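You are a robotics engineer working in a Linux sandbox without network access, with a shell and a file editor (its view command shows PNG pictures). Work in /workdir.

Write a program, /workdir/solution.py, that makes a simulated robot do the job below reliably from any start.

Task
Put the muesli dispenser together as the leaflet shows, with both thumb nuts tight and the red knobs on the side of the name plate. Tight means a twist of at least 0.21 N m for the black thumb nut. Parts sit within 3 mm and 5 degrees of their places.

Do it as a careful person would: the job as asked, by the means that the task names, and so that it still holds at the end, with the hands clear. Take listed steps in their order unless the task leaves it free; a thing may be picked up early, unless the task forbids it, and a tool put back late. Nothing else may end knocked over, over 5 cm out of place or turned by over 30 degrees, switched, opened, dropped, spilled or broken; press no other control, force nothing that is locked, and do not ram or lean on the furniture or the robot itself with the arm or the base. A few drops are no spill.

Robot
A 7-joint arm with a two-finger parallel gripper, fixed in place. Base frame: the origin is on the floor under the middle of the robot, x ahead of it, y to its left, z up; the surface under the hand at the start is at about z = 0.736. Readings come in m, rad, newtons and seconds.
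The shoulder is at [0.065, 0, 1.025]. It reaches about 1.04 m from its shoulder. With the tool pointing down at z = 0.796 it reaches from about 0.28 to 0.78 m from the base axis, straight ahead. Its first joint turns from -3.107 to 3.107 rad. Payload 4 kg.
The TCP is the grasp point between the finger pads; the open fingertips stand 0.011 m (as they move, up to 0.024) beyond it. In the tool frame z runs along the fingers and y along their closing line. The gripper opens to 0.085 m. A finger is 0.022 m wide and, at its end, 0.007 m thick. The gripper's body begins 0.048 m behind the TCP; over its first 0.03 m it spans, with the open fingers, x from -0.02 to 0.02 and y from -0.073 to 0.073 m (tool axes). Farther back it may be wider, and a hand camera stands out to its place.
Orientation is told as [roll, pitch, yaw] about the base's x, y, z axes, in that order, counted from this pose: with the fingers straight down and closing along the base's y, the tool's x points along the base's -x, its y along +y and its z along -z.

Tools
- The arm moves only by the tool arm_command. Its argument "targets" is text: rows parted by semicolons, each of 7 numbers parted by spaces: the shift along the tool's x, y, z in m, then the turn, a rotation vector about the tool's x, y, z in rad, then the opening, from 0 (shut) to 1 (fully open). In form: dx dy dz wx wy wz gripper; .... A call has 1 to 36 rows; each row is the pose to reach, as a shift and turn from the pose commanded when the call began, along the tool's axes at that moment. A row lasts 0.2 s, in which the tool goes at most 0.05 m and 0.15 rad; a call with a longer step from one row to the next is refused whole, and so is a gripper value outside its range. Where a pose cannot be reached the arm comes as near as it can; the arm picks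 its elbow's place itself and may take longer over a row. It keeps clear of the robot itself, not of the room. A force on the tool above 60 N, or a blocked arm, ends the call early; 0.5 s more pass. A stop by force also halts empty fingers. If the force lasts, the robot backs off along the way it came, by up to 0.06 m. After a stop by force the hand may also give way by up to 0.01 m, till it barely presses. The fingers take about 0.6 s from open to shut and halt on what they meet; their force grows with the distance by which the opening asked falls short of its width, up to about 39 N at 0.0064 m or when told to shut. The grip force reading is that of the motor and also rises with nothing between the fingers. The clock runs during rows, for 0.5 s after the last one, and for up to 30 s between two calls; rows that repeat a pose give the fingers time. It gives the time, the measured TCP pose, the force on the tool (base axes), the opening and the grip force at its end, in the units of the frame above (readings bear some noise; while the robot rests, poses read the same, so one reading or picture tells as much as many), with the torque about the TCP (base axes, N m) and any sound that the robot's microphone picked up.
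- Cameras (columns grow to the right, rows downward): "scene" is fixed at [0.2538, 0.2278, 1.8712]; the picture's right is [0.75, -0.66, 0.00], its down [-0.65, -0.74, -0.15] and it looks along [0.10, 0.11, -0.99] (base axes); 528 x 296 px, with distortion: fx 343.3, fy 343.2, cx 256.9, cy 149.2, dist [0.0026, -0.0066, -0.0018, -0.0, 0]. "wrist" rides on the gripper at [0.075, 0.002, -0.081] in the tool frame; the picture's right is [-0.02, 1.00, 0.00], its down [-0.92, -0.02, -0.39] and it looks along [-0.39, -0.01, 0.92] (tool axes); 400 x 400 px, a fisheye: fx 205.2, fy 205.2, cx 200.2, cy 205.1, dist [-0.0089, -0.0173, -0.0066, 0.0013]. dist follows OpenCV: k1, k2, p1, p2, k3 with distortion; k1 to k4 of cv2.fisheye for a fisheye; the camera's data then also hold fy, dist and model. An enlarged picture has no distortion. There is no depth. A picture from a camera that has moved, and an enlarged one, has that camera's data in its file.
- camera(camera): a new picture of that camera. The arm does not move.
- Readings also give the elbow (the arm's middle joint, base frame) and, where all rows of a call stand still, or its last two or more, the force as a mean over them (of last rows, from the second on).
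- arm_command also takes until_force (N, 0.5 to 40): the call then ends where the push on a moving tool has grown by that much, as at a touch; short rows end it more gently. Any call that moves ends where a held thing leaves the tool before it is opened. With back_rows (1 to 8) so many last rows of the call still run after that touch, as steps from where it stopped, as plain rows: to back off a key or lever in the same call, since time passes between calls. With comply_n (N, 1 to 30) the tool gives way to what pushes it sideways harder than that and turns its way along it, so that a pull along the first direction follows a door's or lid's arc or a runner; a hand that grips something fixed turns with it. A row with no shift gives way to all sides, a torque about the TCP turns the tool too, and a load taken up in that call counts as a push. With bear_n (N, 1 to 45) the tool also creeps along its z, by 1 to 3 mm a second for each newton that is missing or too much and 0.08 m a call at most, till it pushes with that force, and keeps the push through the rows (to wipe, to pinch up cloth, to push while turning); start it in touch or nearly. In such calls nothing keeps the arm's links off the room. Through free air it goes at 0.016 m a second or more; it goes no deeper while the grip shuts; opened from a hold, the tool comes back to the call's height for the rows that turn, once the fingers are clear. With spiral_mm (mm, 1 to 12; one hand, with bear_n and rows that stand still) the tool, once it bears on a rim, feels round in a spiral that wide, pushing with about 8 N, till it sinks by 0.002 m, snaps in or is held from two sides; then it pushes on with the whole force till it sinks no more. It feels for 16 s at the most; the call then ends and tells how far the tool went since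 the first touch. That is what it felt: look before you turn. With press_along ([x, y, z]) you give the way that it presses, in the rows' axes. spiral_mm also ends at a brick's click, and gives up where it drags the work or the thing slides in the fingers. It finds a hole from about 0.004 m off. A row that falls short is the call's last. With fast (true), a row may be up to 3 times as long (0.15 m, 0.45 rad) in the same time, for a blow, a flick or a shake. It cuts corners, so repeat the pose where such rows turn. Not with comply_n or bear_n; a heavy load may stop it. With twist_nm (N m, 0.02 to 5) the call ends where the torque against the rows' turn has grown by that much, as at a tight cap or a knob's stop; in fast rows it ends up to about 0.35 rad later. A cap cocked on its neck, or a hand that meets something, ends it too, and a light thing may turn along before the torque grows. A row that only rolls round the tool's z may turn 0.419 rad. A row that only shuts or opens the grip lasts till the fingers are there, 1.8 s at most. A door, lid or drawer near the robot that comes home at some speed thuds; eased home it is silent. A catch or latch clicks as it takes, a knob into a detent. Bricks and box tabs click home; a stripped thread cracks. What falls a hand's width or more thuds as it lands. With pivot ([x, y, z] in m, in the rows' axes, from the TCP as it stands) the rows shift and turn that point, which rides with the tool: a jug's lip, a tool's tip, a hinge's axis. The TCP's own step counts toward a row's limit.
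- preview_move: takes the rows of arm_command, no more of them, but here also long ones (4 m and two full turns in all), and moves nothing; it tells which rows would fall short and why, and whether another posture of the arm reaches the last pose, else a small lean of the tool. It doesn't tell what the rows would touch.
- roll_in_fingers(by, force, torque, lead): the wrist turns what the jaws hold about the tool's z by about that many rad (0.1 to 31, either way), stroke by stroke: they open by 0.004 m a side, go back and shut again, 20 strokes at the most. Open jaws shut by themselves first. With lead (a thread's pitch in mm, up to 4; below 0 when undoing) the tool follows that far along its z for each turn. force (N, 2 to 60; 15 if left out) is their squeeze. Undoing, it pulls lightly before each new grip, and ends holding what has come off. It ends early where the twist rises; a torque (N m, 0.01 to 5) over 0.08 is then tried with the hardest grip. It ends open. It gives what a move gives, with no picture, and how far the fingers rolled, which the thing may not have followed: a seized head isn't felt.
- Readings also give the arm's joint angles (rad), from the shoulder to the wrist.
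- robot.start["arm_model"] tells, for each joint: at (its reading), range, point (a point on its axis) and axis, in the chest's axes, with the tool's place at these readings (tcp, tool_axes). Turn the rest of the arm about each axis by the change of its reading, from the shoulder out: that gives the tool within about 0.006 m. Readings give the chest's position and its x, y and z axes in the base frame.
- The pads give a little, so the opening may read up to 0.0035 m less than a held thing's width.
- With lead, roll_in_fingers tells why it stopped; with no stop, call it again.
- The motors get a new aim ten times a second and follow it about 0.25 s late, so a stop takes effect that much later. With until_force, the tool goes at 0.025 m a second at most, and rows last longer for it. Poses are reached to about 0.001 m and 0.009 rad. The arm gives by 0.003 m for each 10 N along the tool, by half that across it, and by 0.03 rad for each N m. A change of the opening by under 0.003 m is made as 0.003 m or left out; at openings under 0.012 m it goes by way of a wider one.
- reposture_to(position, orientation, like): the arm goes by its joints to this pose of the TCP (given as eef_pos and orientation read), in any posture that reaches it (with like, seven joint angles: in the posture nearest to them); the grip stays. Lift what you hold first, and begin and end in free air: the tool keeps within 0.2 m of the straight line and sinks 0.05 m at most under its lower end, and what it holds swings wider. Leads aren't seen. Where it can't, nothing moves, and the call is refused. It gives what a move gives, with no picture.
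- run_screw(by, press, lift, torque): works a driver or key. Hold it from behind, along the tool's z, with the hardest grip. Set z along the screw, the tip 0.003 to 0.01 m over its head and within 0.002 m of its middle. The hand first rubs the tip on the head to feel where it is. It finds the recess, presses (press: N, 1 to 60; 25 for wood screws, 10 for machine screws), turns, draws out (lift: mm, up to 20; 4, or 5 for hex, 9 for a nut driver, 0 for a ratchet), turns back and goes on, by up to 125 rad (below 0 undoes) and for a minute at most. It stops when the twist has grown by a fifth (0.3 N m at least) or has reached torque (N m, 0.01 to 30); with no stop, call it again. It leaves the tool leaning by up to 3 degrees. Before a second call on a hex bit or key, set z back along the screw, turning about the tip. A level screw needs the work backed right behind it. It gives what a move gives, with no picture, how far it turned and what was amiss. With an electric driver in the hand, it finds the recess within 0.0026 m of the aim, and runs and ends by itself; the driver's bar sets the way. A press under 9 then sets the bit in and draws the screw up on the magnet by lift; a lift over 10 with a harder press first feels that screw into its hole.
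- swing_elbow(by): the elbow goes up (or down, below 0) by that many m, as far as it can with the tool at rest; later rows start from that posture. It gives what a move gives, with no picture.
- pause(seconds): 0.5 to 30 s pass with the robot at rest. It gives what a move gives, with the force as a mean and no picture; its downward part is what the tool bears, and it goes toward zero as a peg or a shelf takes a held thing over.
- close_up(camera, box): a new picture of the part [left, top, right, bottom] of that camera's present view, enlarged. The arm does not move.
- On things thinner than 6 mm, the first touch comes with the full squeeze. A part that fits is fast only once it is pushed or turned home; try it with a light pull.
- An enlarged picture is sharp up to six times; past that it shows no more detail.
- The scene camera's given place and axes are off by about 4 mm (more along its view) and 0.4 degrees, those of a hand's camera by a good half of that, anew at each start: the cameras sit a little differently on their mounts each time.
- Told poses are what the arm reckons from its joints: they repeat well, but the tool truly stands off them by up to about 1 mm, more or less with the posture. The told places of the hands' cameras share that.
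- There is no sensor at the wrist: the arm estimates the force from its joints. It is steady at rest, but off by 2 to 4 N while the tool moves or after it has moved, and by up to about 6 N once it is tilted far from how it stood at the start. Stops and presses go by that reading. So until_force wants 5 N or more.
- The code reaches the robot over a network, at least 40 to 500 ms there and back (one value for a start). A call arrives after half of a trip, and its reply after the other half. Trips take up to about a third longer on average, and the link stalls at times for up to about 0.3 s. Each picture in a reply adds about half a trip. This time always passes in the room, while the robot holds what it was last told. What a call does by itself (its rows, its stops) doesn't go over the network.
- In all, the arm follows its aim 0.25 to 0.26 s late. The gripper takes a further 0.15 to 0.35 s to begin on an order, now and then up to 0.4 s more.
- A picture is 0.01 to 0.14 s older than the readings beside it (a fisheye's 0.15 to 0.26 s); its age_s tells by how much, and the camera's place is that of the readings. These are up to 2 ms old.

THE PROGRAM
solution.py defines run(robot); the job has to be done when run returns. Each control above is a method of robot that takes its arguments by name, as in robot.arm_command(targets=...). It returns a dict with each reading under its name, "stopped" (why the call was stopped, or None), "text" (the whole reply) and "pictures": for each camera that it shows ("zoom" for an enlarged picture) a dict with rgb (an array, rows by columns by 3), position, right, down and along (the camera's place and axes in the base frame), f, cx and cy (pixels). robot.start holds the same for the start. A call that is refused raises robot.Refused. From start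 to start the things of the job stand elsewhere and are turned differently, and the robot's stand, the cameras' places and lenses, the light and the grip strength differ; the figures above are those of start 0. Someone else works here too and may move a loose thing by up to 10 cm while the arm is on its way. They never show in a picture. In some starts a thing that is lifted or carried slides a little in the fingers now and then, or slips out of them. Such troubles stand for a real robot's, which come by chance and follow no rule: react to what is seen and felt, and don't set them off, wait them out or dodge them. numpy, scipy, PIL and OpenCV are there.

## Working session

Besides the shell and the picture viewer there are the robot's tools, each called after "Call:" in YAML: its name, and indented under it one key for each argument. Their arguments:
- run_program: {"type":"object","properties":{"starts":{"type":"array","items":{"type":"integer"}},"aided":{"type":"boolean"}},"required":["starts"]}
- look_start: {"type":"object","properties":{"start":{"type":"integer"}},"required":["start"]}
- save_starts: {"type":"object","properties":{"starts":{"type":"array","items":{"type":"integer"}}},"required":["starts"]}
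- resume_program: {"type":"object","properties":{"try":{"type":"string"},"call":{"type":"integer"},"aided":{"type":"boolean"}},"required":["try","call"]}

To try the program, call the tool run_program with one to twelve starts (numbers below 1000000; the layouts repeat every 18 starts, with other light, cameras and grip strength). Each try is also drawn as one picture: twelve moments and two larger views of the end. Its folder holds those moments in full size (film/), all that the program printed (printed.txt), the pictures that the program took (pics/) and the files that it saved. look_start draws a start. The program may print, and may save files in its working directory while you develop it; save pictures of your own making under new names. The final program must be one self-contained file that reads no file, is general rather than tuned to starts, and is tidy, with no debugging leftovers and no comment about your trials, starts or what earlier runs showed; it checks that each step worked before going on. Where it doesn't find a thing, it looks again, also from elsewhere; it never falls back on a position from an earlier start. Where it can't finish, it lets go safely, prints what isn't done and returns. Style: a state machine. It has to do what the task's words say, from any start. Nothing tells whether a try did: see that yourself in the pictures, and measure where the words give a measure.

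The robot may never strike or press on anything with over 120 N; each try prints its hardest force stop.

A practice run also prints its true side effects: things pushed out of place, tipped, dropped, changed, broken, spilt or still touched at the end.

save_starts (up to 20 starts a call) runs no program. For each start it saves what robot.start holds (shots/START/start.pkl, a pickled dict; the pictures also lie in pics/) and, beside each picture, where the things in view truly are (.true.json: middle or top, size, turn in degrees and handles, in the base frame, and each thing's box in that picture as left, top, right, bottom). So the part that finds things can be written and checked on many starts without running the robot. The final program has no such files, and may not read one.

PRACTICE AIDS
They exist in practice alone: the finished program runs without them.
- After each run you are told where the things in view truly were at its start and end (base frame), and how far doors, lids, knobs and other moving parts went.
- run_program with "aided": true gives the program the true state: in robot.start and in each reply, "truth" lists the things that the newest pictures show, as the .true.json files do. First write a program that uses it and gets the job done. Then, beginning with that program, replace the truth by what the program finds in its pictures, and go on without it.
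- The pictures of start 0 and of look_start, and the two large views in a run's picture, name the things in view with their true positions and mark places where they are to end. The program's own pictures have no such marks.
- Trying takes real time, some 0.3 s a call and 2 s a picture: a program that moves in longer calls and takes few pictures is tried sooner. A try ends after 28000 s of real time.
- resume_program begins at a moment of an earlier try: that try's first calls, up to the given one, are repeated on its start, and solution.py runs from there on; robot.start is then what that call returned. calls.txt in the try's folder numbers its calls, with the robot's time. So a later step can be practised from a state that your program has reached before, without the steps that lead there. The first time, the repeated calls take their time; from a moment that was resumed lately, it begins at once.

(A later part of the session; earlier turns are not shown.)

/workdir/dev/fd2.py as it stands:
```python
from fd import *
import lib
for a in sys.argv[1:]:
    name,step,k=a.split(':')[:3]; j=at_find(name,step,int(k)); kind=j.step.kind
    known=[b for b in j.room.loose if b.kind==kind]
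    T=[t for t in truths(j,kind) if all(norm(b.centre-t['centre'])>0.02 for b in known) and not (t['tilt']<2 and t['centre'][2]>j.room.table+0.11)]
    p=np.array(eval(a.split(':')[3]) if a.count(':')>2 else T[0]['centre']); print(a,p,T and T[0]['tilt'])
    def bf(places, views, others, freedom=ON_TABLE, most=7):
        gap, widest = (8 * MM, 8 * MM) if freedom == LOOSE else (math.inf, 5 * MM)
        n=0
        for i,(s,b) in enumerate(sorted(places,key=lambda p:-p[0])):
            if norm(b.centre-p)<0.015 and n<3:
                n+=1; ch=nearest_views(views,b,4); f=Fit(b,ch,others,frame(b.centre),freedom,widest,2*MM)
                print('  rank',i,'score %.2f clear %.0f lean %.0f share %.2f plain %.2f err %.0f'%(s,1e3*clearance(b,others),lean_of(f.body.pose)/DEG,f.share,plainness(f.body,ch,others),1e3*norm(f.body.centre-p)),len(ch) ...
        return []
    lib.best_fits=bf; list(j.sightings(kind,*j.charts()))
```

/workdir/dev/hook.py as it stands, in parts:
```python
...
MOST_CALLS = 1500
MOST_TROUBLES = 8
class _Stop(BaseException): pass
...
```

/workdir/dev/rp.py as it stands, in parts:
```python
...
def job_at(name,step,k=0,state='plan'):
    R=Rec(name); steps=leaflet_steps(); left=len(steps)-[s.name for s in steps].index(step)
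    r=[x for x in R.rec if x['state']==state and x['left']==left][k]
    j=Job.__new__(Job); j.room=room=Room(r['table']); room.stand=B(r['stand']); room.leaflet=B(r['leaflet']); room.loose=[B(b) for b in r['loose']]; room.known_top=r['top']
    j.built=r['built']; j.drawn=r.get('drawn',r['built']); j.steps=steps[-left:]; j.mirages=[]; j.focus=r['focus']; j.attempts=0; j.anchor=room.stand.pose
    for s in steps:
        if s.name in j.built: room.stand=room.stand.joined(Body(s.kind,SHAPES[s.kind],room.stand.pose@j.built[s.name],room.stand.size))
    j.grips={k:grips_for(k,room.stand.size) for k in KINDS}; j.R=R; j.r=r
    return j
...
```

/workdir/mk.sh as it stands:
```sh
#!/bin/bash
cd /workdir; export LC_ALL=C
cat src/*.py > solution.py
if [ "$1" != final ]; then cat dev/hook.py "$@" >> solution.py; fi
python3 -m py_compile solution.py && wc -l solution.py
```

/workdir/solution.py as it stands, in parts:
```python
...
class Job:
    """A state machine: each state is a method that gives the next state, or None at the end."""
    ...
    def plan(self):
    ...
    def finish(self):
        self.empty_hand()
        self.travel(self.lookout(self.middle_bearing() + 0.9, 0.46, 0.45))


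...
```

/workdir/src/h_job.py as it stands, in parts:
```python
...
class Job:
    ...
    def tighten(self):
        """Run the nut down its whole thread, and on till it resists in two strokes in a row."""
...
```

View /workdir/tmp/m.png

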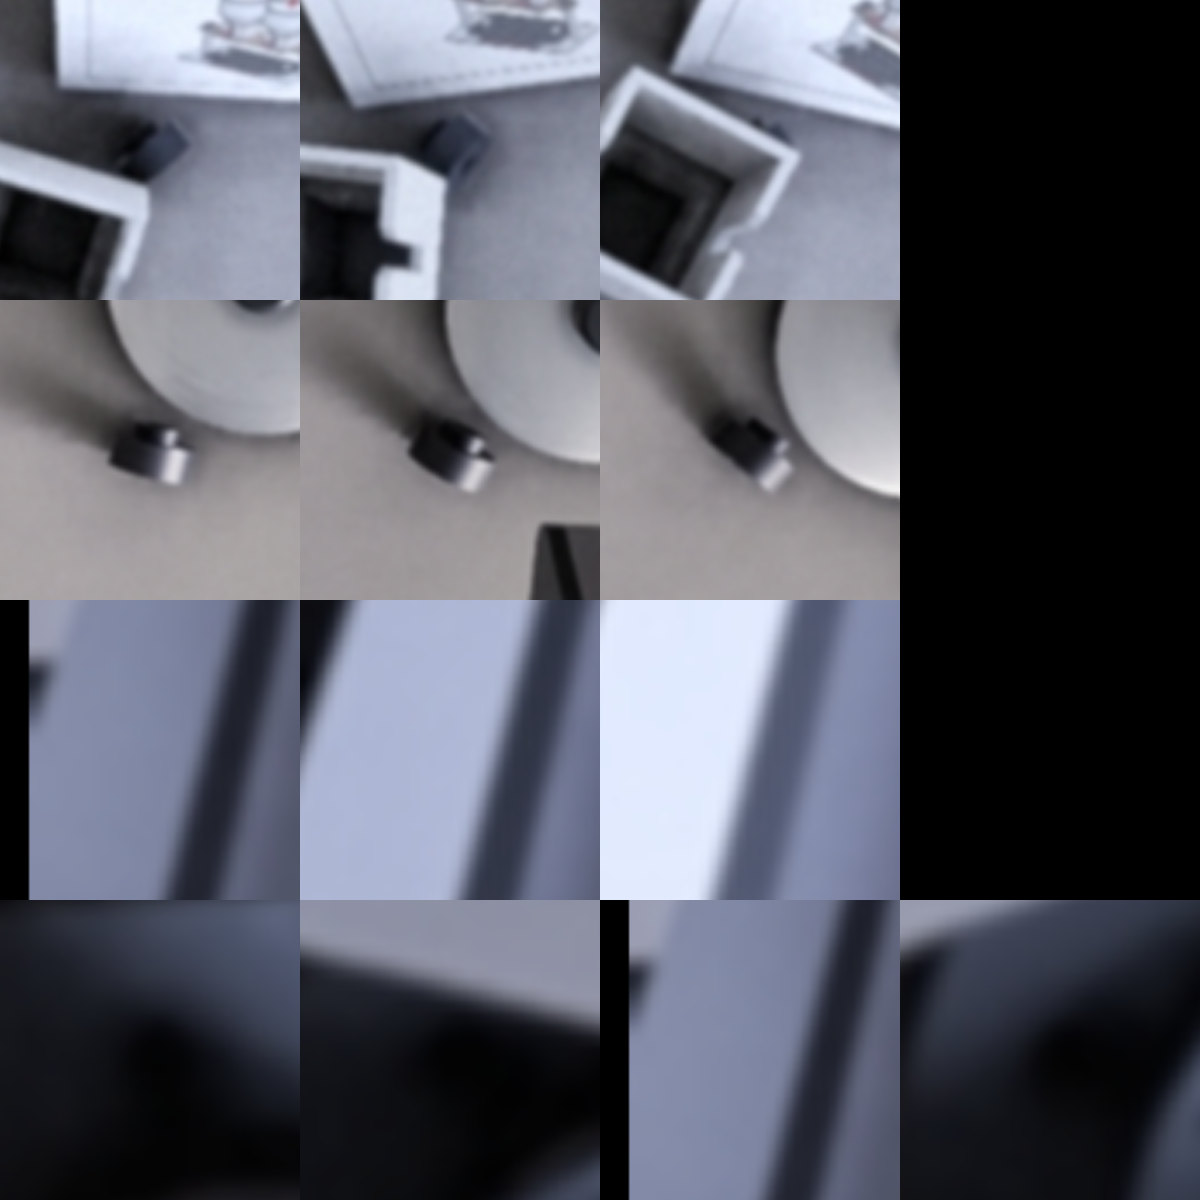

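```bash
cd /workdir/dev; timeout 500 python3 fd2.py "022_start187:left nut:0" "022_start187:left nut:1" "022_start187:left nut:2" "022_start193:left nut:0" "022_start193:left nut:1" "022_start193:left nut:2" | cut -c1-200
```

```text
022_start187:left nut:0 [ 0.694 -0.07   0.745] 90
  rank 0 score 0.24 clear 1 lean 0 share 0.49 plain 0.39 err 6 3 
  rank 6 score 0.25 clear 2 lean 180 share 0.53 plain 0.69 err 6 3 
  rank 7 score 0.21 clear 1 lean 180 share 0.34 plain 0.54 err 15 3 
  rank 64 score 0.26 clear -2 lean 178 share 0.47 plain 0.32 err 19 3 L
  rank 72 score 0.25 clear 1 lean 179 share 0.53 plain 0.58 err 4 3 L
  rank 75 score 0.25 clear 3 lean 2 share 0.43 plain 0.50 err 6 3 L
  rank 50 score 0.29 clear 3 lean 157 share 0.50 plain 0.68 err 6 3 L
  rank 62 score 0.25 clear 2 lean 72 share 0.55 plain 0.42 err 6 3 L
022_start187:left nut:1 [ 0.694 -0.07   0.745] 90
  rank 0 score 0.28 clear 3 lean 0 share 0.40 plain 0.61 err 9 3 
  rank 0 score 0.40 clear 1 lean 90 share 0.39 plain 0.66 err 14 3 
  rank 3 score 0.33 clear 1 lean 90 share 0.54 plain 0.67 err 3 3 
  rank 6 score 0.30 clear 3 lean 180 share 0.36 plain 0.64 err 9 3 
  rank 8 score 0.41 clear -1 lean 95 share 0.45 plain 0.58 err 13 3 L
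  rank 38 score 0.30 clear -1 lean 178 share 0.40 plain 0.68 err 13 3 L
  rank 39 score 0.30 clear 4 lean 177 share 0.44 plain 0.70 err 8 3 L
  rank 7 score 0.43 clear 0 lean 92 share 0.43 plain 0.61 err 12 3 L
  rank 13 score 0.40 clear 1 lean 94 share 0.51 plain 0.64 err 13 3 L
  rank 17 score 0.37 clear 3 lean 72 share 0.52 plain 0.51 err 6 3 L
022_start187:left nut:2 [ 0.694 -0.07   0.745] 90
  rank 11 score 0.27 clear 2 lean 180 share 0.45 plain 0.65 err 7 4 
  rank 55 score 0.33 clear 2 lean 159 share 0.42 plain 0.74 err 8 4 L
  rank 62 score 0.29 clear 4 lean 65 share 0.41 plain 0.27 err 6 4 L
022_start193:left nut:0 [0.479 0.055 0.756] 90
  rank 0 score 0.33 clear 1 lean 0 share 0.50 plain 0.44 err 8 3 
  rank 4 score 0.18 clear 1 lean 0 share 0.37 plain 0.10 err 9 3 
  rank 1 score 0.38 clear 1 lean 90 share 0.53 plain 0.37 err 10 3 
  rank 3 score 0.36 clear 0 lean 180 share 0.45 plain 0.34 err 5 3 
  rank 4 score 0.34 clear 0 lean 90 share 0.53 plain 0.31 err 2 3 
  rank 30 score 0.36 clear 1 lean 175 share 0.47 plain 0.49 err 8 3 L
  rank 42 score 0.32 clear 0 lean 1 share 0.53 plain 0.44 err 8 3 L
  rank 102 score 0.21 clear 1 lean 178 share 0.43 plain 0.35 err 7 3 L
  rank 28 score 0.38 clear -0 lean 22 share 0.56 plain 0.38 err 9 3 L
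  rank 32 score 0.37 clear -0 lean 139 share 0.45 plain 0.44 err 10 3 L
  rank 35 score 0.37 clear -0 lean 161 share 0.45 plain 0.34 err 6 3 L
022_start193:left nut:1 [0.479 0.055 0.756] 90
  rank 0 score 0.33 clear 1 lean 0 share 0.52 plain 0.45 err 9 4 
  rank 6 score 0.35 clear 0 lean 180 share 0.41 plain 0.31 err 5 4 
  rank 42 score 0.34 clear 1 lean 176 share 0.46 plain 0.48 err 8 4 L
  rank 47 score 0.32 clear 0 lean 0 share 0.54 plain 0.44 err 8 4 L
  rank 57 score 0.24 clear 7 lean 175 share 0.37 plain 0.26 err 10 4 L
  rank 23 score 0.37 clear -0 lean 136 share 0.46 plain 0.47 err 10 4 L
  rank 27 score 0.37 clear -0 lean 22 share 0.56 plain 0.42 err 9 4 L
  rank 32 score 0.36 clear -1 lean 162 share 0.47 plain 0.49 err 8 4 L
022_start193:left nut:2 [0.479 0.055 0.756] 90
```

```bash
cd /workdir/dev; cat slips.py | head -30; python3 slips.py 2>&1 | cut -c1-170 | tail -50
```

```text
import re,sys,glob
for f in sorted(glob.glob('/workdir/runs/%s_*/log.txt'%sys.argv[1])):
    st=''; z0=t0=None; Ls=open(f).read().split('\n')
    for i,l in enumerate(Ls):
        m=re.match(r'== (\w+) \[(.*?)\]',l)
        if m: st,name=m.groups()
        m=re.match(r'\s+c(\d+) t(\d+) \w+.*?\[\s*([-\d.]+)\s+([-\d.]+)\s+([-\d.]+)',l)
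        if m:
            p=[float(x) for x in m.groups()]
            if st=='grasp': p0=p
            if 'left the tool' in l:
                nx=[x for x in Ls[i:i+40] if x.startswith('## NEWPLACE '+name.split()[-1])][:1]
                print(f.split('/')[-2],name,st,re.search(r'row \d+',l).group(),'dt %d dz %.0f dxy %.0f'%(p[1]-p0[1],p[4]-p0[4],((p[2]-p0[2])**2+(p[3]-p0[3])**2)**.5),' '.join(nx[0].split()[3:-2]) if nx else '')
Traceback (most recent call last):
  File "/workdir/dev/slips.py", line 2, in <module>
    for f in sorted(glob.glob('/workdir/runs/%s_*/log.txt'%sys.argv[1])):
                                                           ~~~~~~~~^^^
IndexError: list index out of range
```

```bash
cd /workdir/dev; python3 slips.py '0*' 2>&1 | sed 's/_start/_/; s/\[.*\] yaw [-0-9.]*//; s/left //; s/right //' | sort -k2,2 | cut -c1-70 | paste - -
```

```text
017_115 chute bring row 9 dt 4 dz 170 dxy 21  tilt 36	019_148 chute bring row 13 dt 6 dz 169 dxy 83  tilt 90
019_152 chute lift row 7 dt 2 dz 59 dxy 1  tilt 90	020_165 chute lift row 6 dt 2 dz 58 dxy 1  tilt 90
014_18 deck bring row 12 dt 6 dz 177 dxy 168  tilt 38	019_148 deck lift row 6 dt 2 dz 59 dxy 1 
019_150 deck bring row 6 dt 6 dz 170 dxy 1  tilt 0	022_192 deck bring row 4 dt 4 dz 135 dxy 1  tilt 0
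010_2 grate set_down row 5 dt 4 dz 32 dxy 1 	015_115 grate set_down row 12 dt 46 dz 34 dxy 3  tilt 0
017_115 grate bring row 5 dt 4 dz 158 dxy 0  tilt 0	017_122 grate lift row 6 dt 1 dz 56 dxy 1  tilt 17
018_131 hopper bring row 20 dt 8 dz 370 dxy 226  tilt 90	018_137 hopper lift row 6 dt 2 dz 58 dxy 0  tilt 90
020_173 hopper bring row 7 dt 11 dz 210 dxy 22  tilt 62	022_181 hopper set_down row 17 dt 7 dz 250 dxy 55  tilt 90
016_108 lid bring row 19 dt 9 dz 371 dxy 149  tilt 0	016_108 lid lift row 6 dt 2 dz 59 dxy 1  tilt 0
016_108 lid lift row 7 dt 2 dz 61 dxy 0  tilt 0	018_136 lid bring row 12 dt 7 dz 352 dxy 111  tilt 0
019_146 lid lift row 6 dt 1 dz 56 dxy 0 	019_150 lid bring row 9 dt 7 dz 278 dxy 1  tilt 0
019_150 lid lift row 6 dt 2 dz 55 dxy 0 	020_168 lid bring row 7 dt 7 dz 220 dxy 0  tilt 1
020_170 lid bring row 5 dt 5 dz 164 dxy 0  tilt 0	020_170 lid bring row 6 dt 5 dz 202 dxy 3  tilt 0
020_173 lid bring row 5 dt 6 dz 164 dxy 1  tilt 0	015_108 nut start_thread row 5 dt 20 dz 149 dxy 566  tilt 90
016_111 nut lift row 7 dt 2 dz 60 dxy 1  tilt 0	017_122 nut set_down row 5 dt 5 dz 29 dxy 1  tilt 90
022_194 nut lift row 7 dt 2 dz 60 dxy 0  tilt 180	014_18 pan lift row 6 dt 1 dz 60 dxy 1  tilt 0
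014_23 pan bring row 19 dt 8 dz 170 dxy 175  tilt 19	015_111 pan align row 6 dt 14 dz 34 dxy 377  tilt 0
016_111 pan bring row 23 dt 8 dz 137 dxy 376  tilt 0	016_111 pan lift row 14 dt 3 dz 60 dxy 1  tilt 0
019_148 pan lift row 6 dt 1 dz 58 dxy 2  tilt 0	019_150 pan bring row 23 dt 10 dz 147 dxy 384 
016_114 wheel lift row 6 dt 2 dz 54 dxy 0  tilt 0	018_131 wheel bring row 31 dt 10 dz 191 dxy 240 
018_131 wheel lift row 7 dt 2 dz 61 dxy 0  tilt 0	018_135 wheel lift row 6 dt 2 dz 55 dxy 1  tilt 0
018_137 wheel set_down row 16 dt 7 dz 179 dxy 80  tilt 120	018_138 wheel bring row 6 dt 5 dz 162 dxy 1  tilt 180
018_138 wheel bring row 7 dt 4 dz 169 dxy 3  tilt 90	019_146 wheel bring row 14 dt 6 dz 186 dxy 80 
020_170 wheel bring row 5 dt 4 dz 153 dxy 1  tilt 0	022_185 wheel lift row 5 dt 2 dz 52 dxy 0  tilt 120
022_185 wheel lift row 6 dt 2 dz 58 dxy 1  tilt 60	022_192 wheel set_down row 23 dt 8 dz 177 dxy 21  tilt 180
```

```bash
cd /workdir && sed -i 's/j.attempts=0;/j.attempts=j.balked=0;/' dev/rp.py && sed -i 's/^MOST_TROUBLES = 8/MOST_TROUBLES = 14/' dev/hook.py && ./mk.sh && python3 -c "
import os; os.chdir('/workdir/tmp')
exec(open('/workdir/solution.py').read()); print(Job.plan.__name__, Job.finish.__name__)"
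```

```text
2430 solution.py
plan finish
```

Call:
run_program:
  starts: [203,210,211,212,213,214,215,216,217,218,219,220]
  aided: true

```text
start 203: the program ran to its end; ended at 1232 s after 611 calls; force stops 0; side effects: none; picture: runs/024_start203/film.png
truly, at the start (base frame, m): muesli dispenser base middle [0.512, 0.026, 0.809], turned -86.0 degrees; crumb pan middle [0.276, 0.331, 0.747], turned 105.0 degrees; wire grate middle [0.412, -0.406, 0.754], turned 95.0 degrees; dispenser deck middle [0.359, -0.002, 0.743], turned -79.0 degrees; portion chute middle [0.544, 0.361, 0.781], turned 154.0 degrees; paddle wheel middle [0.4, 0.402, 0.756], turned 168.0 degrees; muesli hopper middle [0.678, 0.42, 0.803], turned -132.0 degrees; muesli hopper lid middle [0.43, 0.265, 0.756], turned -78.0 degrees; portion chute middle [0.658, -0.053, 0.781], turned -176.0 degrees; paddle wheel middle [0.518, -0.382, 0.756], turned 0.0 degrees; muesli hopper middle [0.655, -0.364, 0.803], turned 16.0 degrees; muesli hopper lid middle [0.586, -0.227, 0.756], turned -71.0 degrees; black thumb nut middle [0.6, 0.182, 0.746], turned 9.0 degrees; black thumb nut middle [0.723, -0.223, 0.746], turned -176.0 degrees
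truly, at the end (base frame, m): muesli dispenser base middle [0.512, 0.026, 0.809], turned -86.0 degrees; crumb pan middle [0.512, 0.026, 0.76], turned -86.0 degrees; wire grate middle [0.513, 0.026, 0.771], turned 95.0 degrees; dispenser deck middle [0.512, 0.026, 0.867], turned -86.0 degrees; portion chute middle [0.508, 0.081, 0.888], turned 93.0 degrees; paddle wheel middle [0.503, -0.029, 0.896], turned -86.0 degrees; muesli hopper middle [0.516, -0.029, 0.984], turned -173.0 degrees; muesli hopper lid middle [0.509, 0.082, 1.059], turned -101.0 degrees; portion chute middle [0.515, -0.028, 0.888], turned -87.0 degrees; paddle wheel middle [0.495, 0.081, 0.896], turned -86.0 degrees; muesli hopper middle [0.508, 0.081, 0.984], turned 91.0 degrees; muesli hopper lid middle [0.516, -0.028, 1.059], turned -64.0 degrees; black thumb nut middle [0.503, 0.154, 0.879], turned 159.0 degrees; black thumb nut middle [0.521, -0.102, 0.879], turned -54.0 degrees
bring: stopped in row 5: the held thing left the tool; the commanded pose is now the measured one
bring: stopped in row 13: the held thing left the tool; the commanded pose is now the measured one
The dispenser is put together.

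start 210: the program ran to its end; ended at 1358 s after 643 calls; force stops 0; side effects: none; picture: runs/024_start210/film.png
truly, at the start (base frame, m): muesli dispenser base middle [0.457, 0.333, 0.809], turned -47.0 degrees; crumb pan middle [0.126, 0.493, 0.746], turned -69.0 degrees; wire grate middle [0.472, 0.014, 0.753], turned -53.0 degrees; dispenser deck middle [0.297, 0.257, 0.742], turned -41.0 degrees; portion chute middle [0.283, 0.533, 0.781], turned 26.0 degrees; paddle wheel middle [0.286, 0.618, 0.755], turned 135.0 degrees; muesli hopper middle [0.388, 0.643, 0.803], turned 38.0 degrees; muesli hopper lid middle [0.138, 0.705, 0.755], turned 41.0 degrees; portion chute middle [0.724, 0.207, 0.781], turned -13.0 degrees; paddle wheel middle [0.657, -0.016, 0.755], turned 134.0 degrees; muesli hopper middle [0.79, 0.093, 0.803], turned -153.0 degrees; muesli hopper lid middle [0.607, 0.134, 0.755], turned 0.0 degrees; black thumb nut middle [0.434, 0.729, 0.745], turned 9.0 degrees; black thumb nut middle [0.676, -0.157, 0.745], turned 89.0 degrees
truly, at the end (base frame, m): muesli dispenser base middle [0.457, 0.332, 0.809], turned -47.0 degrees; crumb pan middle [0.458, 0.332, 0.759], turned 133.0 degrees; wire grate middle [0.457, 0.332, 0.77], turned 132.0 degrees; dispenser deck middle [0.457, 0.332, 0.868], turned -47.0 degrees; portion chute middle [0.419, 0.374, 0.89], turned -47.0 degrees; paddle wheel middle [0.485, 0.282, 0.898], turned -47.0 degrees; muesli hopper middle [0.419, 0.373, 0.989], turned -55.0 degrees; muesli hopper lid middle [0.495, 0.29, 1.065], turned -18.0 degrees; portion chute middle [0.495, 0.29, 0.89], turned -47.0 degrees; paddle wheel middle [0.409, 0.365, 0.898], turned -47.0 degrees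; muesli hopper middle [0.495, 0.289, 0.989], turned -119.0 degrees; muesli hopper lid middle [0.419, 0.374, 1.065], turned 35.0 degrees; black thumb nut middle [0.546, 0.236, 0.881], turned 91.0 degrees; black thumb nut middle [0.368, 0.429, 0.881], turned -90.0 degrees
The dispenser is put together.

start 211: the program ran to its end; ended at 1307 s after 623 calls; force stops 0; side effects: none; picture: runs/024_start211/film.png
truly, at the start (base frame, m): muesli dispenser base middle [0.453, -0.241, 0.817], turned -112.0 degrees; crumb pan middle [0.392, 0.118, 0.752], turned -113.0 degrees; wire grate middle [0.218, -0.482, 0.759], turned -108.0 degrees; dispenser deck middle [0.294, -0.186, 0.748], turned -110.0 degrees; portion chute middle [0.645, -0.165, 0.788], turned 43.0 degrees; paddle wheel middle [0.579, 0.187, 0.761], turned 51.0 degrees; muesli hopper middle [0.698, 0.171, 0.811], turned -22.0 degrees; muesli hopper lid middle [0.537, 0.02, 0.761], turned -115.0 degrees; portion chute middle [0.616, -0.258, 0.788], turned -140.0 degrees; paddle wheel middle [0.407, -0.65, 0.761], turned 179.0 degrees; muesli hopper middle [0.529, -0.607, 0.811], turned -137.0 degrees; muesli hopper lid middle [0.375, -0.456, 0.761], turned -123.0 degrees; black thumb nut middle [0.501, 0.261, 0.751], turned -103.0 degrees; black thumb nut middle [0.317, -0.7, 0.751], turned -129.0 degrees
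truly, at the end (base frame, m): muesli dispenser base middle [0.452, -0.242, 0.817], turned -112.0 degrees; crumb pan middle [0.452, -0.242, 0.766], turned 68.0 degrees; wire grate middle [0.452, -0.242, 0.777], turned -112.0 degrees; dispenser deck middle [0.451, -0.242, 0.877], turned -112.0 degrees; portion chute middle [0.43, -0.296, 0.899], turned 68.0 degrees; paddle wheel middle [0.418, -0.291, 0.908], turned -112.0 degrees; muesli hopper middle [0.473, -0.19, 1.0], turned -59.0 degrees; muesli hopper lid middle [0.473, -0.19, 1.078], turned -135.0 degrees; portion chute middle [0.473, -0.189, 0.899], turned -112.0 degrees; paddle wheel middle [0.46, -0.185, 0.908], turned -112.0 degrees; muesli hopper middle [0.43, -0.296, 1.0], turned -127.0 degrees; muesli hopper lid middle [0.43, -0.297, 1.078], turned -96.0 degrees; black thumb nut middle [0.502, -0.118, 0.89], turned 16.0 degrees; black thumb nut middle [0.401, -0.366, 0.89], turned 51.0 degrees
The dispenser is put together.

start 212: the program ran to its end; ended at 1307 s after 628 calls; force stops 0; side effects: none; picture: runs/024_start212/film.png
truly, at the start (base frame, m): muesli dispenser base middle [0.487, 0.348, 0.806], turned -47.0 degrees; crumb pan middle [0.138, 0.412, 0.745], turned 132.0 degrees; wire grate middle [0.529, -0.007, 0.751], turned -48.0 degrees; dispenser deck middle [0.349, 0.214, 0.741], turned -52.0 degrees; portion chute middle [0.177, 0.647, 0.778], turned 111.0 degrees; paddle wheel middle [0.214, 0.56, 0.753], turned -62.0 degrees; muesli hopper middle [0.398, 0.737, 0.8], turned -102.0 degrees; muesli hopper lid middle [0.296, 0.475, 0.753], turned -38.0 degrees; portion chute middle [0.72, 0.277, 0.778], turned -81.0 degrees; paddle wheel middle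 [0.747, 0.02, 0.753], turned 105.0 degrees; muesli hopper middle [0.852, 0.214, 0.8], turned 58.0 degrees; muesli hopper lid middle [0.64, 0.187, 0.753], turned -157.0 degrees; black thumb nut middle [0.529, 0.534, 0.744], turned 156.0 degrees; black thumb nut middle [0.624, 0.029, 0.744], turned 164.0 degrees
truly, at the end (base frame, m): muesli dispenser base middle [0.486, 0.347, 0.806], turned -47.0 degrees; crumb pan middle [0.487, 0.346, 0.758], turned 133.0 degrees; wire grate middle [0.488, 0.348, 0.768], turned 133.0 degrees; dispenser deck middle [0.486, 0.347, 0.863], turned -47.0 degrees; portion chute middle [0.45, 0.387, 0.883], turned 133.0 degrees; paddle wheel middle [0.441, 0.379, 0.892], turned -47.0 degrees; muesli hopper middle [0.45, 0.387, 0.979], turned -103.0 degrees; muesli hopper lid middle [0.45, 0.386, 1.052], turned -57.0 degrees; portion chute middle [0.524, 0.307, 0.883], turned -47.0 degrees; paddle wheel middle [0.514, 0.298, 0.892], turned -47.0 degrees; muesli hopper middle [0.523, 0.306, 0.979], turned 74.0 degrees; muesli hopper lid middle [0.523, 0.306, 1.052], turned -124.0 degrees; black thumb nut middle [0.573, 0.255, 0.875], turned -35.0 degrees; black thumb nut middle [0.4, 0.439, 0.875], turned 51.0 degrees
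lift: stopped in row 7: the held thing left the tool; the commanded pose is now the measured one
The dispenser is put together.

start 213: the program ran to its end; ended at 1384 s after 614 calls; force stops 0; side effects: none; picture: runs/024_start213/film.png
truly, at the start (base frame, m): muesli dispenser base middle [0.38, 0.429, 0.807], turned -36.0 degrees; crumb pan middle [0.007, 0.512, 0.747], turned -44.0 degrees; wire grate middle [0.591, 0.033, 0.754], turned 131.0 degrees; dispenser deck middle [0.255, 0.287, 0.743], turned 137.0 degrees; portion chute middle [0.363, 0.636, 0.781], turned 85.0 degrees; paddle wheel middle [-0.111, 0.678, 0.756], turned -4.0 degrees; muesli hopper middle [0.127, 0.805, 0.802], turned 122.0 degrees; muesli hopper lid middle [0.178, 0.626, 0.755], turned -144.0 degrees; portion chute middle [0.468, 0.505, 0.781], turned -39.0 degrees; paddle wheel middle [0.739, 0.136, 0.756], turned -127.0 degrees; muesli hopper middle [0.726, 0.354, 0.802], turned -23.0 degrees; muesli hopper lid middle [0.498, 0.201, 0.755], turned -65.0 degrees; black thumb nut middle [0.092, 0.645, 0.746], turned 125.0 degrees; black thumb nut middle [0.408, 0.147, 0.746], turned 48.0 degrees
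truly, at the end (base frame, m): muesli dispenser base middle [0.38, 0.428, 0.807], turned -37.0 degrees; crumb pan middle [0.381, 0.429, 0.76], turned 143.0 degrees; wire grate middle [0.38, 0.428, 0.77], turned 143.0 degrees; dispenser deck middle [0.38, 0.429, 0.864], turned 143.0 degrees; portion chute middle [0.422, 0.396, 0.884], turned 143.0 degrees; paddle wheel middle [0.328, 0.45, 0.893], turned -37.0 degrees; muesli hopper middle [0.423, 0.396, 0.979], turned 102.0 degrees; muesli hopper lid middle [0.336, 0.46, 1.051], turned -164.0 degrees; portion chute middle [0.337, 0.46, 0.884], turned -37.0 degrees; paddle wheel middle [0.414, 0.386, 0.893], turned -37.0 degrees; muesli hopper middle [0.337, 0.46, 0.979], turned -15.0 degrees; muesli hopper lid middle [0.423, 0.396, 1.051], turned -45.0 degrees; black thumb nut middle [0.279, 0.503, 0.876], turned -68.0 degrees; black thumb nut middle [0.48, 0.354, 0.876], turned -69.0 degrees
lift: stopped in row 6: the held thing left the tool; the commanded pose is now the measured one
lift: stopped in row 5: the held thing left the tool; the commanded pose is now the measured one
The dispenser is put together.

start 214: the program ran to its end; ended at 1503 s after 617 calls; force stops 0; side effects: none; picture: runs/024_start214/film.png
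truly, at the start (base frame, m): muesli dispenser base middle [0.375, 0.383, 0.801], turned -43.0 degrees; crumb pan middle [0.067, 0.449, 0.741], turned 155.0 degrees; wire grate middle [0.569, 0.036, 0.747], turned -40.0 degrees; dispenser deck middle [0.28, 0.273, 0.737], turned -39.0 degrees; portion chute middle [-0.055, 0.564, 0.774], turned 28.0 degrees; paddle wheel middle [0.315, 0.666, 0.75], turned 87.0 degrees; muesli hopper middle [0.196, 0.737, 0.795], turned 19.0 degrees; muesli hopper lid middle [0.235, 0.546, 0.749], turned -28.0 degrees; portion chute middle [0.5, 0.502, 0.774], turned -137.0 degrees; paddle wheel middle [0.845, 0.191, 0.75], turned 49.0 degrees; muesli hopper middle [0.721, 0.088, 0.795], turned -144.0 degrees; muesli hopper lid middle [0.557, 0.197, 0.749], turned -57.0 degrees; black thumb nut middle [0.138, 0.627, 0.74], turned 52.0 degrees; black thumb nut middle [0.434, 0.108, 0.74], turned -85.0 degrees
truly, at the end (base frame, m): muesli dispenser base middle [0.374, 0.383, 0.801], turned -43.0 degrees; crumb pan middle [0.375, 0.383, 0.754], turned 137.0 degrees; wire grate middle [0.374, 0.382, 0.764], turned -43.0 degrees; dispenser deck middle [0.374, 0.383, 0.857], turned -43.0 degrees; portion chute middle [0.335, 0.419, 0.877], turned -43.0 degrees; paddle wheel middle [0.327, 0.41, 0.886], turned -43.0 degrees; muesli hopper middle [0.414, 0.347, 0.972], turned 6.0 degrees; muesli hopper lid middle [0.335, 0.42, 1.044], turned -40.0 degrees; portion chute middle [0.414, 0.347, 0.877], turned 137.0 degrees; paddle wheel middle [0.406, 0.338, 0.886], turned -43.0 degrees; muesli hopper middle [0.336, 0.42, 0.972], turned -99.0 degrees; muesli hopper lid middle [0.414, 0.347, 1.044], turned -23.0 degrees; black thumb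 nut middle [0.282, 0.467, 0.869], turned 104.0 degrees; black thumb nut middle [0.466, 0.299, 0.869], turned 13.0 degrees
The dispenser is put together.

start 215: the program ran to its end; ended at 1268 s after 624 calls; force stops 0; side effects: none; picture: runs/024_start215/film.png
truly, at the start (base frame, m): muesli dispenser base middle [0.496, 0.062, 0.818], turned -79.0 degrees; crumb pan middle [0.271, 0.315, 0.756], turned -79.0 degrees; wire grate middle [0.394, -0.295, 0.763], turned 99.0 degrees; dispenser deck middle [0.355, -0.009, 0.752], turned -92.0 degrees; portion chute middle [0.606, 0.224, 0.791], turned -11.0 degrees; paddle wheel middle [0.387, 0.477, 0.765], turned 66.0 degrees; muesli hopper middle [0.574, 0.474, 0.812], turned -90.0 degrees; muesli hopper lid middle [0.406, 0.317, 0.765], turned -85.0 degrees; portion chute middle [0.667, -0.096, 0.791], turned 76.0 degrees; paddle wheel middle [0.574, -0.319, 0.765], turned 35.0 degrees; muesli hopper middle [0.68, -0.195, 0.812], turned 23.0 degrees; muesli hopper lid middle [0.526, -0.162, 0.765], turned 178.0 degrees; black thumb nut middle [0.305, 0.499, 0.755], turned 73.0 degrees; black thumb nut middle [0.617, -0.389, 0.755], turned -119.0 degrees
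truly, at the end (base frame, m): muesli dispenser base middle [0.495, 0.062, 0.818], turned -78.0 degrees; crumb pan middle [0.495, 0.062, 0.77], turned 102.0 degrees; wire grate middle [0.496, 0.062, 0.78], turned 101.0 degrees; dispenser deck middle [0.495, 0.062, 0.876], turned -79.0 degrees; portion chute middle [0.484, 0.116, 0.897], turned -78.0 degrees; paddle wheel middle [0.471, 0.114, 0.906], turned -78.0 degrees; muesli hopper middle [0.507, 0.007, 0.995], turned -78.0 degrees; muesli hopper lid middle [0.485, 0.117, 1.069], turned -117.0 degrees; portion chute middle [0.506, 0.007, 0.897], turned -79.0 degrees; paddle wheel middle [0.494, 0.005, 0.906], turned -79.0 degrees; muesli hopper middle [0.484, 0.117, 0.995], turned 61.0 degrees; muesli hopper lid middle [0.507, 0.007, 1.069], turned -153.0 degrees; black thumb nut middle [0.521, -0.064, 0.889], turned -20.0 degrees; black thumb nut middle [0.469, 0.188, 0.889], turned -142.0 degrees
The dispenser is put together.

start 216: the program ran to its end; ended at 1252 s after 630 calls; force stops 0; side effects: none; picture: runs/024_start216/film.png
truly, at the start (base frame, m): muesli dispenser base middle [0.434, 0.416, 0.81], turned -33.0 degrees; crumb pan middle [0.097, 0.465, 0.745], turned -49.0 degrees; wire grate middle [0.521, 0.098, 0.752], turned -58.0 degrees; dispenser deck middle [0.334, 0.282, 0.741], turned 160.0 degrees; portion chute middle [0.324, 0.624, 0.781], turned -127.0 degrees; paddle wheel middle [0.055, 0.697, 0.754], turned -166.0 degrees; muesli hopper middle [0.216, 0.684, 0.804], turned -48.0 degrees; muesli hopper lid middle [0.201, 0.55, 0.754], turned -2.0 degrees; portion chute middle [0.683, 0.059, 0.781], turned -175.0 degrees; paddle wheel middle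 [0.56, 0.211, 0.754], turned -144.0 degrees; muesli hopper middle [0.8, 0.356, 0.804], turned 71.0 degrees; muesli hopper lid middle [0.727, 0.189, 0.754], turned 24.0 degrees; black thumb nut middle [0.154, 0.764, 0.744], turned 10.0 degrees; black thumb nut middle [0.446, 0.047, 0.744], turned -69.0 degrees
truly, at the end (base frame, m): muesli dispenser base middle [0.433, 0.415, 0.81], turned -33.0 degrees; crumb pan middle [0.433, 0.414, 0.759], turned 147.0 degrees; wire grate middle [0.434, 0.415, 0.77], turned -34.0 degrees; dispenser deck middle [0.433, 0.415, 0.87], turned 147.0 degrees; portion chute middle [0.482, 0.383, 0.892], turned 147.0 degrees; paddle wheel middle [0.474, 0.372, 0.901], turned -33.0 degrees; muesli hopper middle [0.384, 0.447, 0.994], turned -111.0 degrees; muesli hopper lid middle [0.385, 0.447, 1.072], turned -15.0 degrees; portion chute middle [0.385, 0.446, 0.892], turned 147.0 degrees; paddle wheel middle [0.377, 0.435, 0.901], turned -33.0 degrees; muesli hopper middle [0.481, 0.382, 0.994], turned 98.0 degrees; muesli hopper lid middle [0.481, 0.383, 1.072], turned 50.0 degrees; black thumb nut middle [0.546, 0.341, 0.883], turned -102.0 degrees; black thumb nut middle [0.321, 0.489, 0.883], turned 168.0 degrees
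lift: stopped in row 6: the held thing left the tool; the commanded pose is now the measured one
The dispenser is put together.

start 217: the program ran to its end; ended at 1208 s after 621 calls; force stops 0; side effects: none; picture: runs/024_start217/film.png
truly, at the start (base frame, m): muesli dispenser base middle [0.602, 0.315, 0.819], turned 31.0 degrees; crumb pan middle [0.231, 0.412, 0.756], turned -56.0 degrees; wire grate middle [0.694, -0.062, 0.762], turned -51.0 degrees; dispenser deck middle [0.411, 0.195, 0.752], turned -49.0 degrees; portion chute middle [0.421, 0.425, 0.791], turned -147.0 degrees; paddle wheel middle [0.076, 0.602, 0.765], turned -68.0 degrees; muesli hopper middle [0.472, 0.543, 0.813], turned -89.0 degrees; muesli hopper lid middle [0.322, 0.548, 0.764], turned -147.0 degrees; portion chute middle [0.806, 0.276, 0.791], turned -70.0 degrees; paddle wheel middle [0.772, 0.078, 0.765], turned -52.0 degrees; muesli hopper middle [0.877, 0.143, 0.813], turned 96.0 degrees; muesli hopper lid middle [0.674, 0.177, 0.764], turned -36.0 degrees; black thumb nut middle [0.185, 0.645, 0.755], turned 96.0 degrees; black thumb nut middle [0.577, 0.061, 0.755], turned 110.0 degrees
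truly, at the end (base frame, m): muesli dispenser base middle [0.602, 0.314, 0.819], turned 31.0 degrees; crumb pan middle [0.602, 0.315, 0.769], turned -149.0 degrees; wire grate middle [0.602, 0.315, 0.78], turned -148.0 degrees; dispenser deck middle [0.602, 0.314, 0.879], turned 31.0 degrees; portion chute middle [0.553, 0.285, 0.901], turned 30.0 degrees; paddle wheel middle [0.658, 0.331, 0.91], turned 30.0 degrees; muesli hopper middle [0.553, 0.286, 1.001], turned -83.0 degrees; muesli hopper lid middle [0.651, 0.344, 1.077], turned -147.0 degrees; portion chute middle [0.651, 0.343, 0.901], turned -149.0 degrees; paddle wheel middle [0.56, 0.272, 0.91], turned 30.0 degrees; muesli hopper middle [0.651, 0.344, 1.001], turned 106.0 degrees; muesli hopper lid middle [0.553, 0.285, 1.077], turned -20.0 degrees; black thumb nut middle [0.715, 0.382, 0.892], turned 5.0 degrees; black thumb nut middle [0.488, 0.246, 0.892], turned 148.0 degrees
The dispenser is put together.

start 218: the program ran to its end; ended at 1223 s after 601 calls; force stops 0; side effects: none; picture: runs/024_start218/film.png
truly, at the start (base frame, m): muesli dispenser base middle [0.57, 0.037, 0.813], turned -103.0 degrees; crumb pan middle [0.45, 0.321, 0.751], turned -105.0 degrees; wire grate middle [0.371, -0.254, 0.758], turned -86.0 degrees; dispenser deck middle [0.418, 0.037, 0.747], turned -95.0 degrees; portion chute middle [0.716, 0.033, 0.785], turned 5.0 degrees; paddle wheel middle [0.574, 0.387, 0.76], turned 5.0 degrees; muesli hopper middle [0.716, 0.23, 0.808], turned 161.0 degrees; muesli hopper lid middle [0.589, 0.253, 0.76], turned -108.0 degrees; portion chute middle [0.709, -0.137, 0.785], turned -140.0 degrees; paddle wheel middle [0.597, -0.507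, 0.76], turned 113.0 degrees; muesli hopper middle [0.641, -0.252, 0.808], turned -115.0 degrees; muesli hopper lid middle [0.484, -0.258, 0.76], turned 11.0 degrees; black thumb nut middle [0.713, 0.399, 0.75], turned 121.0 degrees; black thumb nut middle [0.529, -0.377, 0.75], turned 56.0 degrees
truly, at the end (base frame, m): muesli dispenser base middle [0.57, 0.037, 0.813], turned -103.0 degrees; crumb pan middle [0.57, 0.037, 0.764], turned -103.0 degrees; wire grate middle [0.571, 0.037, 0.775], turned -103.0 degrees; dispenser deck middle [0.57, 0.038, 0.872], turned -103.0 degrees; portion chute middle [0.558, -0.017, 0.893], turned 78.0 degrees; paddle wheel middle [0.57, 0.095, 0.902], turned -103.0 degrees; muesli hopper middle [0.558, -0.017, 0.991], turned 166.0 degrees; muesli hopper lid middle [0.557, -0.017, 1.066], turned -148.0 degrees; portion chute middle [0.582, 0.092, 0.893], turned -103.0 degrees; paddle wheel middle [0.544, -0.014, 0.902], turned -102.0 degrees; muesli hopper middle [0.582, 0.092, 0.991], turned -82.0 degrees; muesli hopper lid middle [0.582, 0.092, 1.066], turned 48.0 degrees; black thumb nut middle [0.541, -0.089, 0.884], turned 6.0 degrees; black thumb nut middle [0.599, 0.164, 0.884], turned 9.0 degrees
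The dispenser is put together.

start 219: the program ran to its end; ended at 1310 s after 630 calls; force stops 0; side effects: none; picture: runs/024_start219/film.png
truly, at the start (base frame, m): muesli dispenser base middle [0.636, 0.243, 0.819], turned -86.0 degrees; crumb pan middle [0.286, 0.353, 0.757], turned -66.0 degrees; wire grate middle [0.568, -0.138, 0.764], turned -57.0 degrees; dispenser deck middle [0.465, 0.116, 0.754], turned -77.0 degrees; portion chute middle [0.248, 0.616, 0.791], turned -79.0 degrees; paddle wheel middle [0.527, 0.494, 0.766], turned 39.0 degrees; muesli hopper middle [0.434, 0.697, 0.813], turned 120.0 degrees; muesli hopper lid middle [0.425, 0.428, 0.766], turned -61.0 degrees; portion chute middle [0.688, -0.244, 0.791], turned 43.0 degrees; paddle wheel middle [0.731, -0.144, 0.766], turned -33.0 degrees; muesli hopper middle [0.815, 0.105, 0.813], turned -50.0 degrees; muesli hopper lid middle [0.919, -0.18, 0.766], turned 179.0 degrees; black thumb nut middle [0.443, 0.569, 0.756], turned 117.0 degrees; black thumb nut middle [0.669, 0.011, 0.756], turned 69.0 degrees
truly, at the end (base frame, m): muesli dispenser base middle [0.636, 0.242, 0.819], turned -86.0 degrees; crumb pan middle [0.636, 0.242, 0.771], turned -86.0 degrees; wire grate middle [0.635, 0.242, 0.781], turned -86.0 degrees; dispenser deck middle [0.636, 0.243, 0.877], turned -85.0 degrees; portion chute middle [0.64, 0.188, 0.898], turned -86.0 degrees; paddle wheel middle [0.627, 0.187, 0.906], turned -86.0 degrees; muesli hopper middle [0.639, 0.187, 0.994], turned 97.0 degrees; muesli hopper lid middle [0.632, 0.298, 1.068], turned -83.0 degrees; portion chute middle [0.631, 0.298, 0.898], turned 95.0 degrees; paddle wheel middle [0.618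, 0.297, 0.906], turned -85.0 degrees; muesli hopper middle [0.632, 0.298, 0.994], turned -33.0 degrees; muesli hopper lid middle [0.64, 0.188, 1.068], turned -148.0 degrees; black thumb nut middle [0.646, 0.115, 0.889], turned -67.0 degrees; black thumb nut middle [0.626, 0.37, 0.889], turned -35.0 degrees
bring: stopped in row 11: the held thing left the tool; the commanded pose is now the measured one
lift: stopped in row 7: the held thing left the tool; the commanded pose is now the measured one
The dispenser is put together.

start 220: the program ran to its end; ended at 1798 s after 689 calls; force stops 0; side effects: none; picture: runs/024_start220/film.png
truly, at the start (base frame, m): muesli dispenser base middle [0.46, -0.241, 0.816], turned -97.0 degrees; crumb pan middle [0.354, 0.087, 0.754], turned -109.0 degrees; wire grate middle [0.261, -0.562, 0.761], turned -99.0 degrees; dispenser deck middle [0.307, -0.195, 0.751], turned 78.0 degrees; portion chute middle [0.607, -0.19, 0.788], turned -176.0 degrees; paddle wheel middle [0.509, 0.279, 0.763], turned -169.0 degrees; muesli hopper middle [0.667, 0.062, 0.81], turned -14.0 degrees; muesli hopper lid middle [0.498, 0.029, 0.763], turned 71.0 degrees; portion chute middle [0.595, -0.347, 0.788], turned 138.0 degrees; paddle wheel middle [0.397, -0.606, 0.763], turned -97.0 degrees; muesli hopper middle [0.456, -0.722, 0.81], turned 61.0 degrees; muesli hopper lid middle [0.425, -0.472, 0.763], turned -105.0 degrees; black thumb nut middle [0.613, -0.064, 0.753], turned -6.0 degrees; black thumb nut middle [0.554, -0.518, 0.753], turned -136.0 degrees
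truly, at the end (base frame, m): muesli dispenser base middle [0.458, -0.241, 0.816], turned -96.0 degrees; crumb pan middle [0.459, -0.242, 0.768], turned 84.0 degrees; wire grate middle [0.458, -0.241, 0.778], turned -95.0 degrees; dispenser deck middle [0.458, -0.241, 0.874], turned 84.0 degrees; portion chute middle [0.464, -0.187, 0.895], turned -97.0 degrees; paddle wheel middle [0.439, -0.295, 0.903], turned -96.0 degrees; muesli hopper middle [0.464, -0.188, 0.991], turned -52.0 degrees; muesli hopper lid middle [0.452, -0.297, 1.065], turned 39.0 degrees; portion chute middle [0.452, -0.296, 0.895], turned 84.0 degrees; paddle wheel middle [0.452, -0.186, 0.903], turned -97.0 degrees; muesli hopper middle [0.451, -0.296, 0.991], turned 87.0 degrees; muesli hopper lid middle [0.464, -0.187, 1.065], turned -77.0 degrees; black thumb nut middle [0.472, -0.114, 0.886], turned -57.0 degrees; black thumb nut middle [0.444, -0.368, 0.886], turned 151.0 degrees
The dispenser is put together.
```

```bash
cd /workdir && cat > dev/nutq.py <<'E'
import re,sys,glob
for f in sorted(glob.glob('/workdir/runs/%s_*/log.txt'%sys.argv[1])):
    T=open(f).read(); out=[]
    for blk in re.findall(r'== tighten.*?\n(.*?)\n==',T,re.S):
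        L=[l for l in blk.split('\n') if ' arm_' in l]
        tz=[abs(float(re.search(r'Tz (\S+)',l).group(1))) for l in L]; g=max(int(re.search(r' g(\d+)',l).group(1)) for l in L)
        n=sum(' 0.25 ' in l for l in L); t=[int(re.search(r' t(\d+)',l).group(1)) for l in L]
        stops=[i for i,l in enumerate([l for l in L if 'arm_ 0.25 ' in l]) if 'STOP' in l]
        out.append('n%d g%d %ds stops%s Tz %s'%(n,g,t[-1]-t[0],stops[-4:],sorted(tz[-9:])[-3:]))
    print(f.split('/')[-2][-3:],' | '.join(out),'retries',T.count('== retry'),'regrips',T.count('== set_down'))
E
python3 dev/nutq.py 024
```

```text
203 n13 g44 190s stops[11, 12] Tz [0.24, 0.28, 0.35] | n13 g44 189s stops[11, 12] Tz [0.3, 0.31, 0.5] retries 0 regrips 0
210 n15 g37 228s stops[8, 11, 13, 14] Tz [0.28, 0.34, 0.52] | n15 g37 234s stops[6, 11, 13, 14] Tz [0.12, 0.17, 0.24] retries 1 regrips 1
211 n15 g26 230s stops[2, 6, 13, 14] Tz [0.18, 0.3, 0.62] | n17 g26 221s stops[4, 7, 12, 13] Tz [0.25, 0.25, 0.56] retries 1 regrips 1
212 n14 g36 210s stops[12, 13] Tz [0.23, 0.32, 0.41] | n14 g35 215s stops[12, 13] Tz [0.19, 0.6, 0.82] retries 0 regrips 1
213 n15 g44 220s stops[10, 12, 13] Tz [0.25, 0.27, 0.46] | n13 g44 207s stops[3, 5, 11, 12] Tz [0.24, 0.26, 0.5] retries 0 regrips 0
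214 n15 g46 246s stops[4, 13, 14] Tz [0.18, 0.3, 0.45] | n15 g46 239s stops[13, 14] Tz [0.12, 0.2, 0.22] retries 0 regrips 2
215 n16 g25 235s stops[14, 15] Tz [0.1, 0.1, 0.1] | n16 g26 236s stops[10, 14, 15] Tz [0.27, 0.28, 0.29] retries 0 regrips 0
216 n14 g40 214s stops[12, 13] Tz [0.11, 0.16, 0.49] | n14 g40 202s stops[12, 13] Tz [0.33, 0.41, 0.45] retries 0 regrips 1
217 n14 g34 212s stops[4, 9, 12, 13] Tz [0.16, 0.21, 0.23] | n23 g34 265s stops[11, 20, 21] Tz [0.17, 0.38, 0.52] retries 0 regrips 0
218 n13 g30 200s stops[6, 10, 11, 12] Tz [0.14, 0.17, 0.45] | n13 g30 198s stops[1, 11, 12] Tz [0.18, 0.18, 0.18] retries 0 regrips 1
219 n14 g42 202s stops[9, 10, 11, 12] Tz [0.42, 0.43, 0.77] | n13 g41 201s stops[8, 10, 11, 12] Tz [0.24, 0.28, 0.29] retries 0 regrips 0
220 n18 g40 270s stops[5, 9, 14, 15] Tz [0.17, 0.19, 0.38] | n15 g39 229s stops[9, 10, 11, 12] Tz [0.29, 0.38, 0.49] | n16 g39 270s stops[3, 12, 14, 15] Tz [0.16, 0.17, 0.21] retries 0 regrips 0
```

```bash
cd /workdir && grep -n "^== " runs/024_start220/log.txt | grep nut | awk '{print $2,$3,$NF}' | tr '\n' ' '; echo; awk '/== tighten/{n++} n>=1 && n<=3' runs/024_start220/log.txt | grep -v "^   c" | head -40 | cut -c1-150
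```

```text
choose [left 48 plan [left 48 approach [left 51 grasp [left 51 lift [left 51 bring [left 52 align [left 52 start_thread [left 52 plan [left 52 approach [left 57 grasp [left 58 tighten [left 58 check [left 60 inspect [left 61 plan [left 61 approach [left 66 grasp [left 67 tighten [left 67 check [left 69 inspect [left 69 accept [left 71 choose [right 71 plan [right 71 approach [right 72 grasp [right 73 lift [right 73 bring [right 73 align [right 73 start_thread [right 74 plan [right 74 approach [right 81 grasp [right 83 tighten [right 83 check [right 87 accept [right 88 
== tighten [left nut] call 199 cpu 58
## NEWPLACE nut [ 474. -115.  886.] yaw -45.0 tilt 0 call 266
== check [left nut] call 267 cpu 60
  fit_stand50 base 0.85/235 moved [ 0.3 -1.4  0.2] [-0.   0.   0.3] true [-0.9 -0.1 -0.7] tilt 0/0.0 yaw 0.6 
  fit_seated51 nut 0.70/300 moved [ 1.7  0.6 -0.1] [ -0.    0.  -10.8] true [ 0.2 -0.5 -0.6] tilt 0/0.0 yaw -12.7 
== inspect [left nut] call 269 cpu 61
  fit_stand52 base 0.68/679 moved [-0.1 -1.5  0.1] [0.  0.  0.3] true [-1.   0.3 -0.8] tilt 0/0.0 yaw 0.6 
  fit_seated53 nut 0.74/568 moved [ 1.5  1.2 -0.3] [-0.   0.  -2.1] true [ 0.4  0.3 -0.9] tilt 0/0.0 yaw -14.8 
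== plan [left nut] call 272 cpu 61
== approach [left nut] call 272 cpu 66
  grip nut cost 0.00 w 25.5 polar [-15. 430. 904.  -0.   0. -14.] 
  fit_part54 nut 0.68/308 moved [-0.7  0.2  0.4] [-0.  0.  1.] true [-0.1 -0.2 -0.5] tilt 0/0.0 yaw -13.8 
  fit_part55 nut 0.70/608 moved [ 0.2  0.1 -0.6] [-0.   0.  -0.1] true [-0.2  0.1 -1.2] tilt 0/0.0 yaw -13.9 
== grasp [left nut] call 279 cpu 67
== tighten [left nut] call 281 cpu 67
== check [left nut] call 345 cpu 69
  fit_stand56 base 0.60/912 moved [-0.3 -1.5  0.2] [-0.  -0.   0.3] true [ 0.1 -0.5 -0.7] tilt 0/0.0 yaw -0.4 
  fit_seated57 nut 0.59/870 moved [ 1.2  1.3 -1.6] [1.  2.2 5.7] true [ 2.2 -0.4 -2.2] tilt 0/2.4 yaw -10.7 LOOSE
== inspect [left nut] call 347 cpu 69
  fit_stand58 base 0.55/1360 moved [-0.4 -1.5  0.1] [-0.  -0.   0.3] true [ 0.1 -0.4 -0.8] tilt 0/0.0 yaw -0.4 
  fit_seated59 nut 0.38/1096 moved [-0.2  0.3 -0. ] [-0.   0.   0.7] true [ 0.3 -0.4 -0.6] tilt 0/0.0 yaw -10.0 
== accept [left nut] call 350 cpu 71
  ACCEPT left nut [-0.3 -0.2 -0. ] askew 0.0 drift 0.4
== choose [right nut] call 350 cpu 71
== plan [right nut] call 350 cpu 71
== approach [right nut] call 350 cpu 72
  grip nut cost 0.00 w 25.5 polar [-46. 715. 772.   1.  -5.  15.] 
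  fit_part60 nut 0.86/318 moved [-0.3 -0.2  0. ] [ 0.  -0.   1.7] true [ 0.  -0.2 -0.6] tilt 0/0.0 yaw -13.8 
  fit_part61 nut 0.85/614 moved [-0.2  0.1 -0.1] [ 0.  -0.  -0.2] true [ 0.2 -0.1 -0.7] tilt 0/0.0 yaw -14.0 
== grasp [right nut] call 357 cpu 73
== lift [right nut] call 359 cpu 73
  fit_load62 nut 0.95/172 moved [-0.2  0.3 -0.2] [ 0.8 -0.  -0. ] true [ 0.1  0.2 -0.8] tilt 1/0.1 yaw -13.1 
== bring [right nut] call 362 cpu 73
== align [right nut] call 363 cpu 73
  fit_load63 nut 0.91/174 moved [-0.1  0.3 -0.1] [ 1.1 -0.  -0. ] true [ 0.6  0.4 -0.9] tilt 2/0.4 yaw -13.4 
  fit_stand64 base 0.75/779 moved [-0.1 -1.4 -0.1] [0.  0.  0.4] true [ 0.1 -0.7 -1. ] tilt 0/0.0 yaw -0.3 
  OFF [-1.6 -0.8 35.9] [ 0.4 -0.2 -0.1] 
  fit_load65 nut 0.86/170 moved [-0.1  0.4 -0.1] [ 0.9 -0.  -0. ] true [ 0.3  0.2 -1.6] tilt 2/0.3 yaw -13.4 
  fit_stand66 base 0.83/590 moved [-0.2 -1.7 -0.1] [0.  0.  0.3] true [-0.1 -0.6 -1. ] tilt 0/0.0 yaw -0.4 
  OFF [ 0.3  0.6 12.3] [-0.2 -0.2 -0. ] 
```

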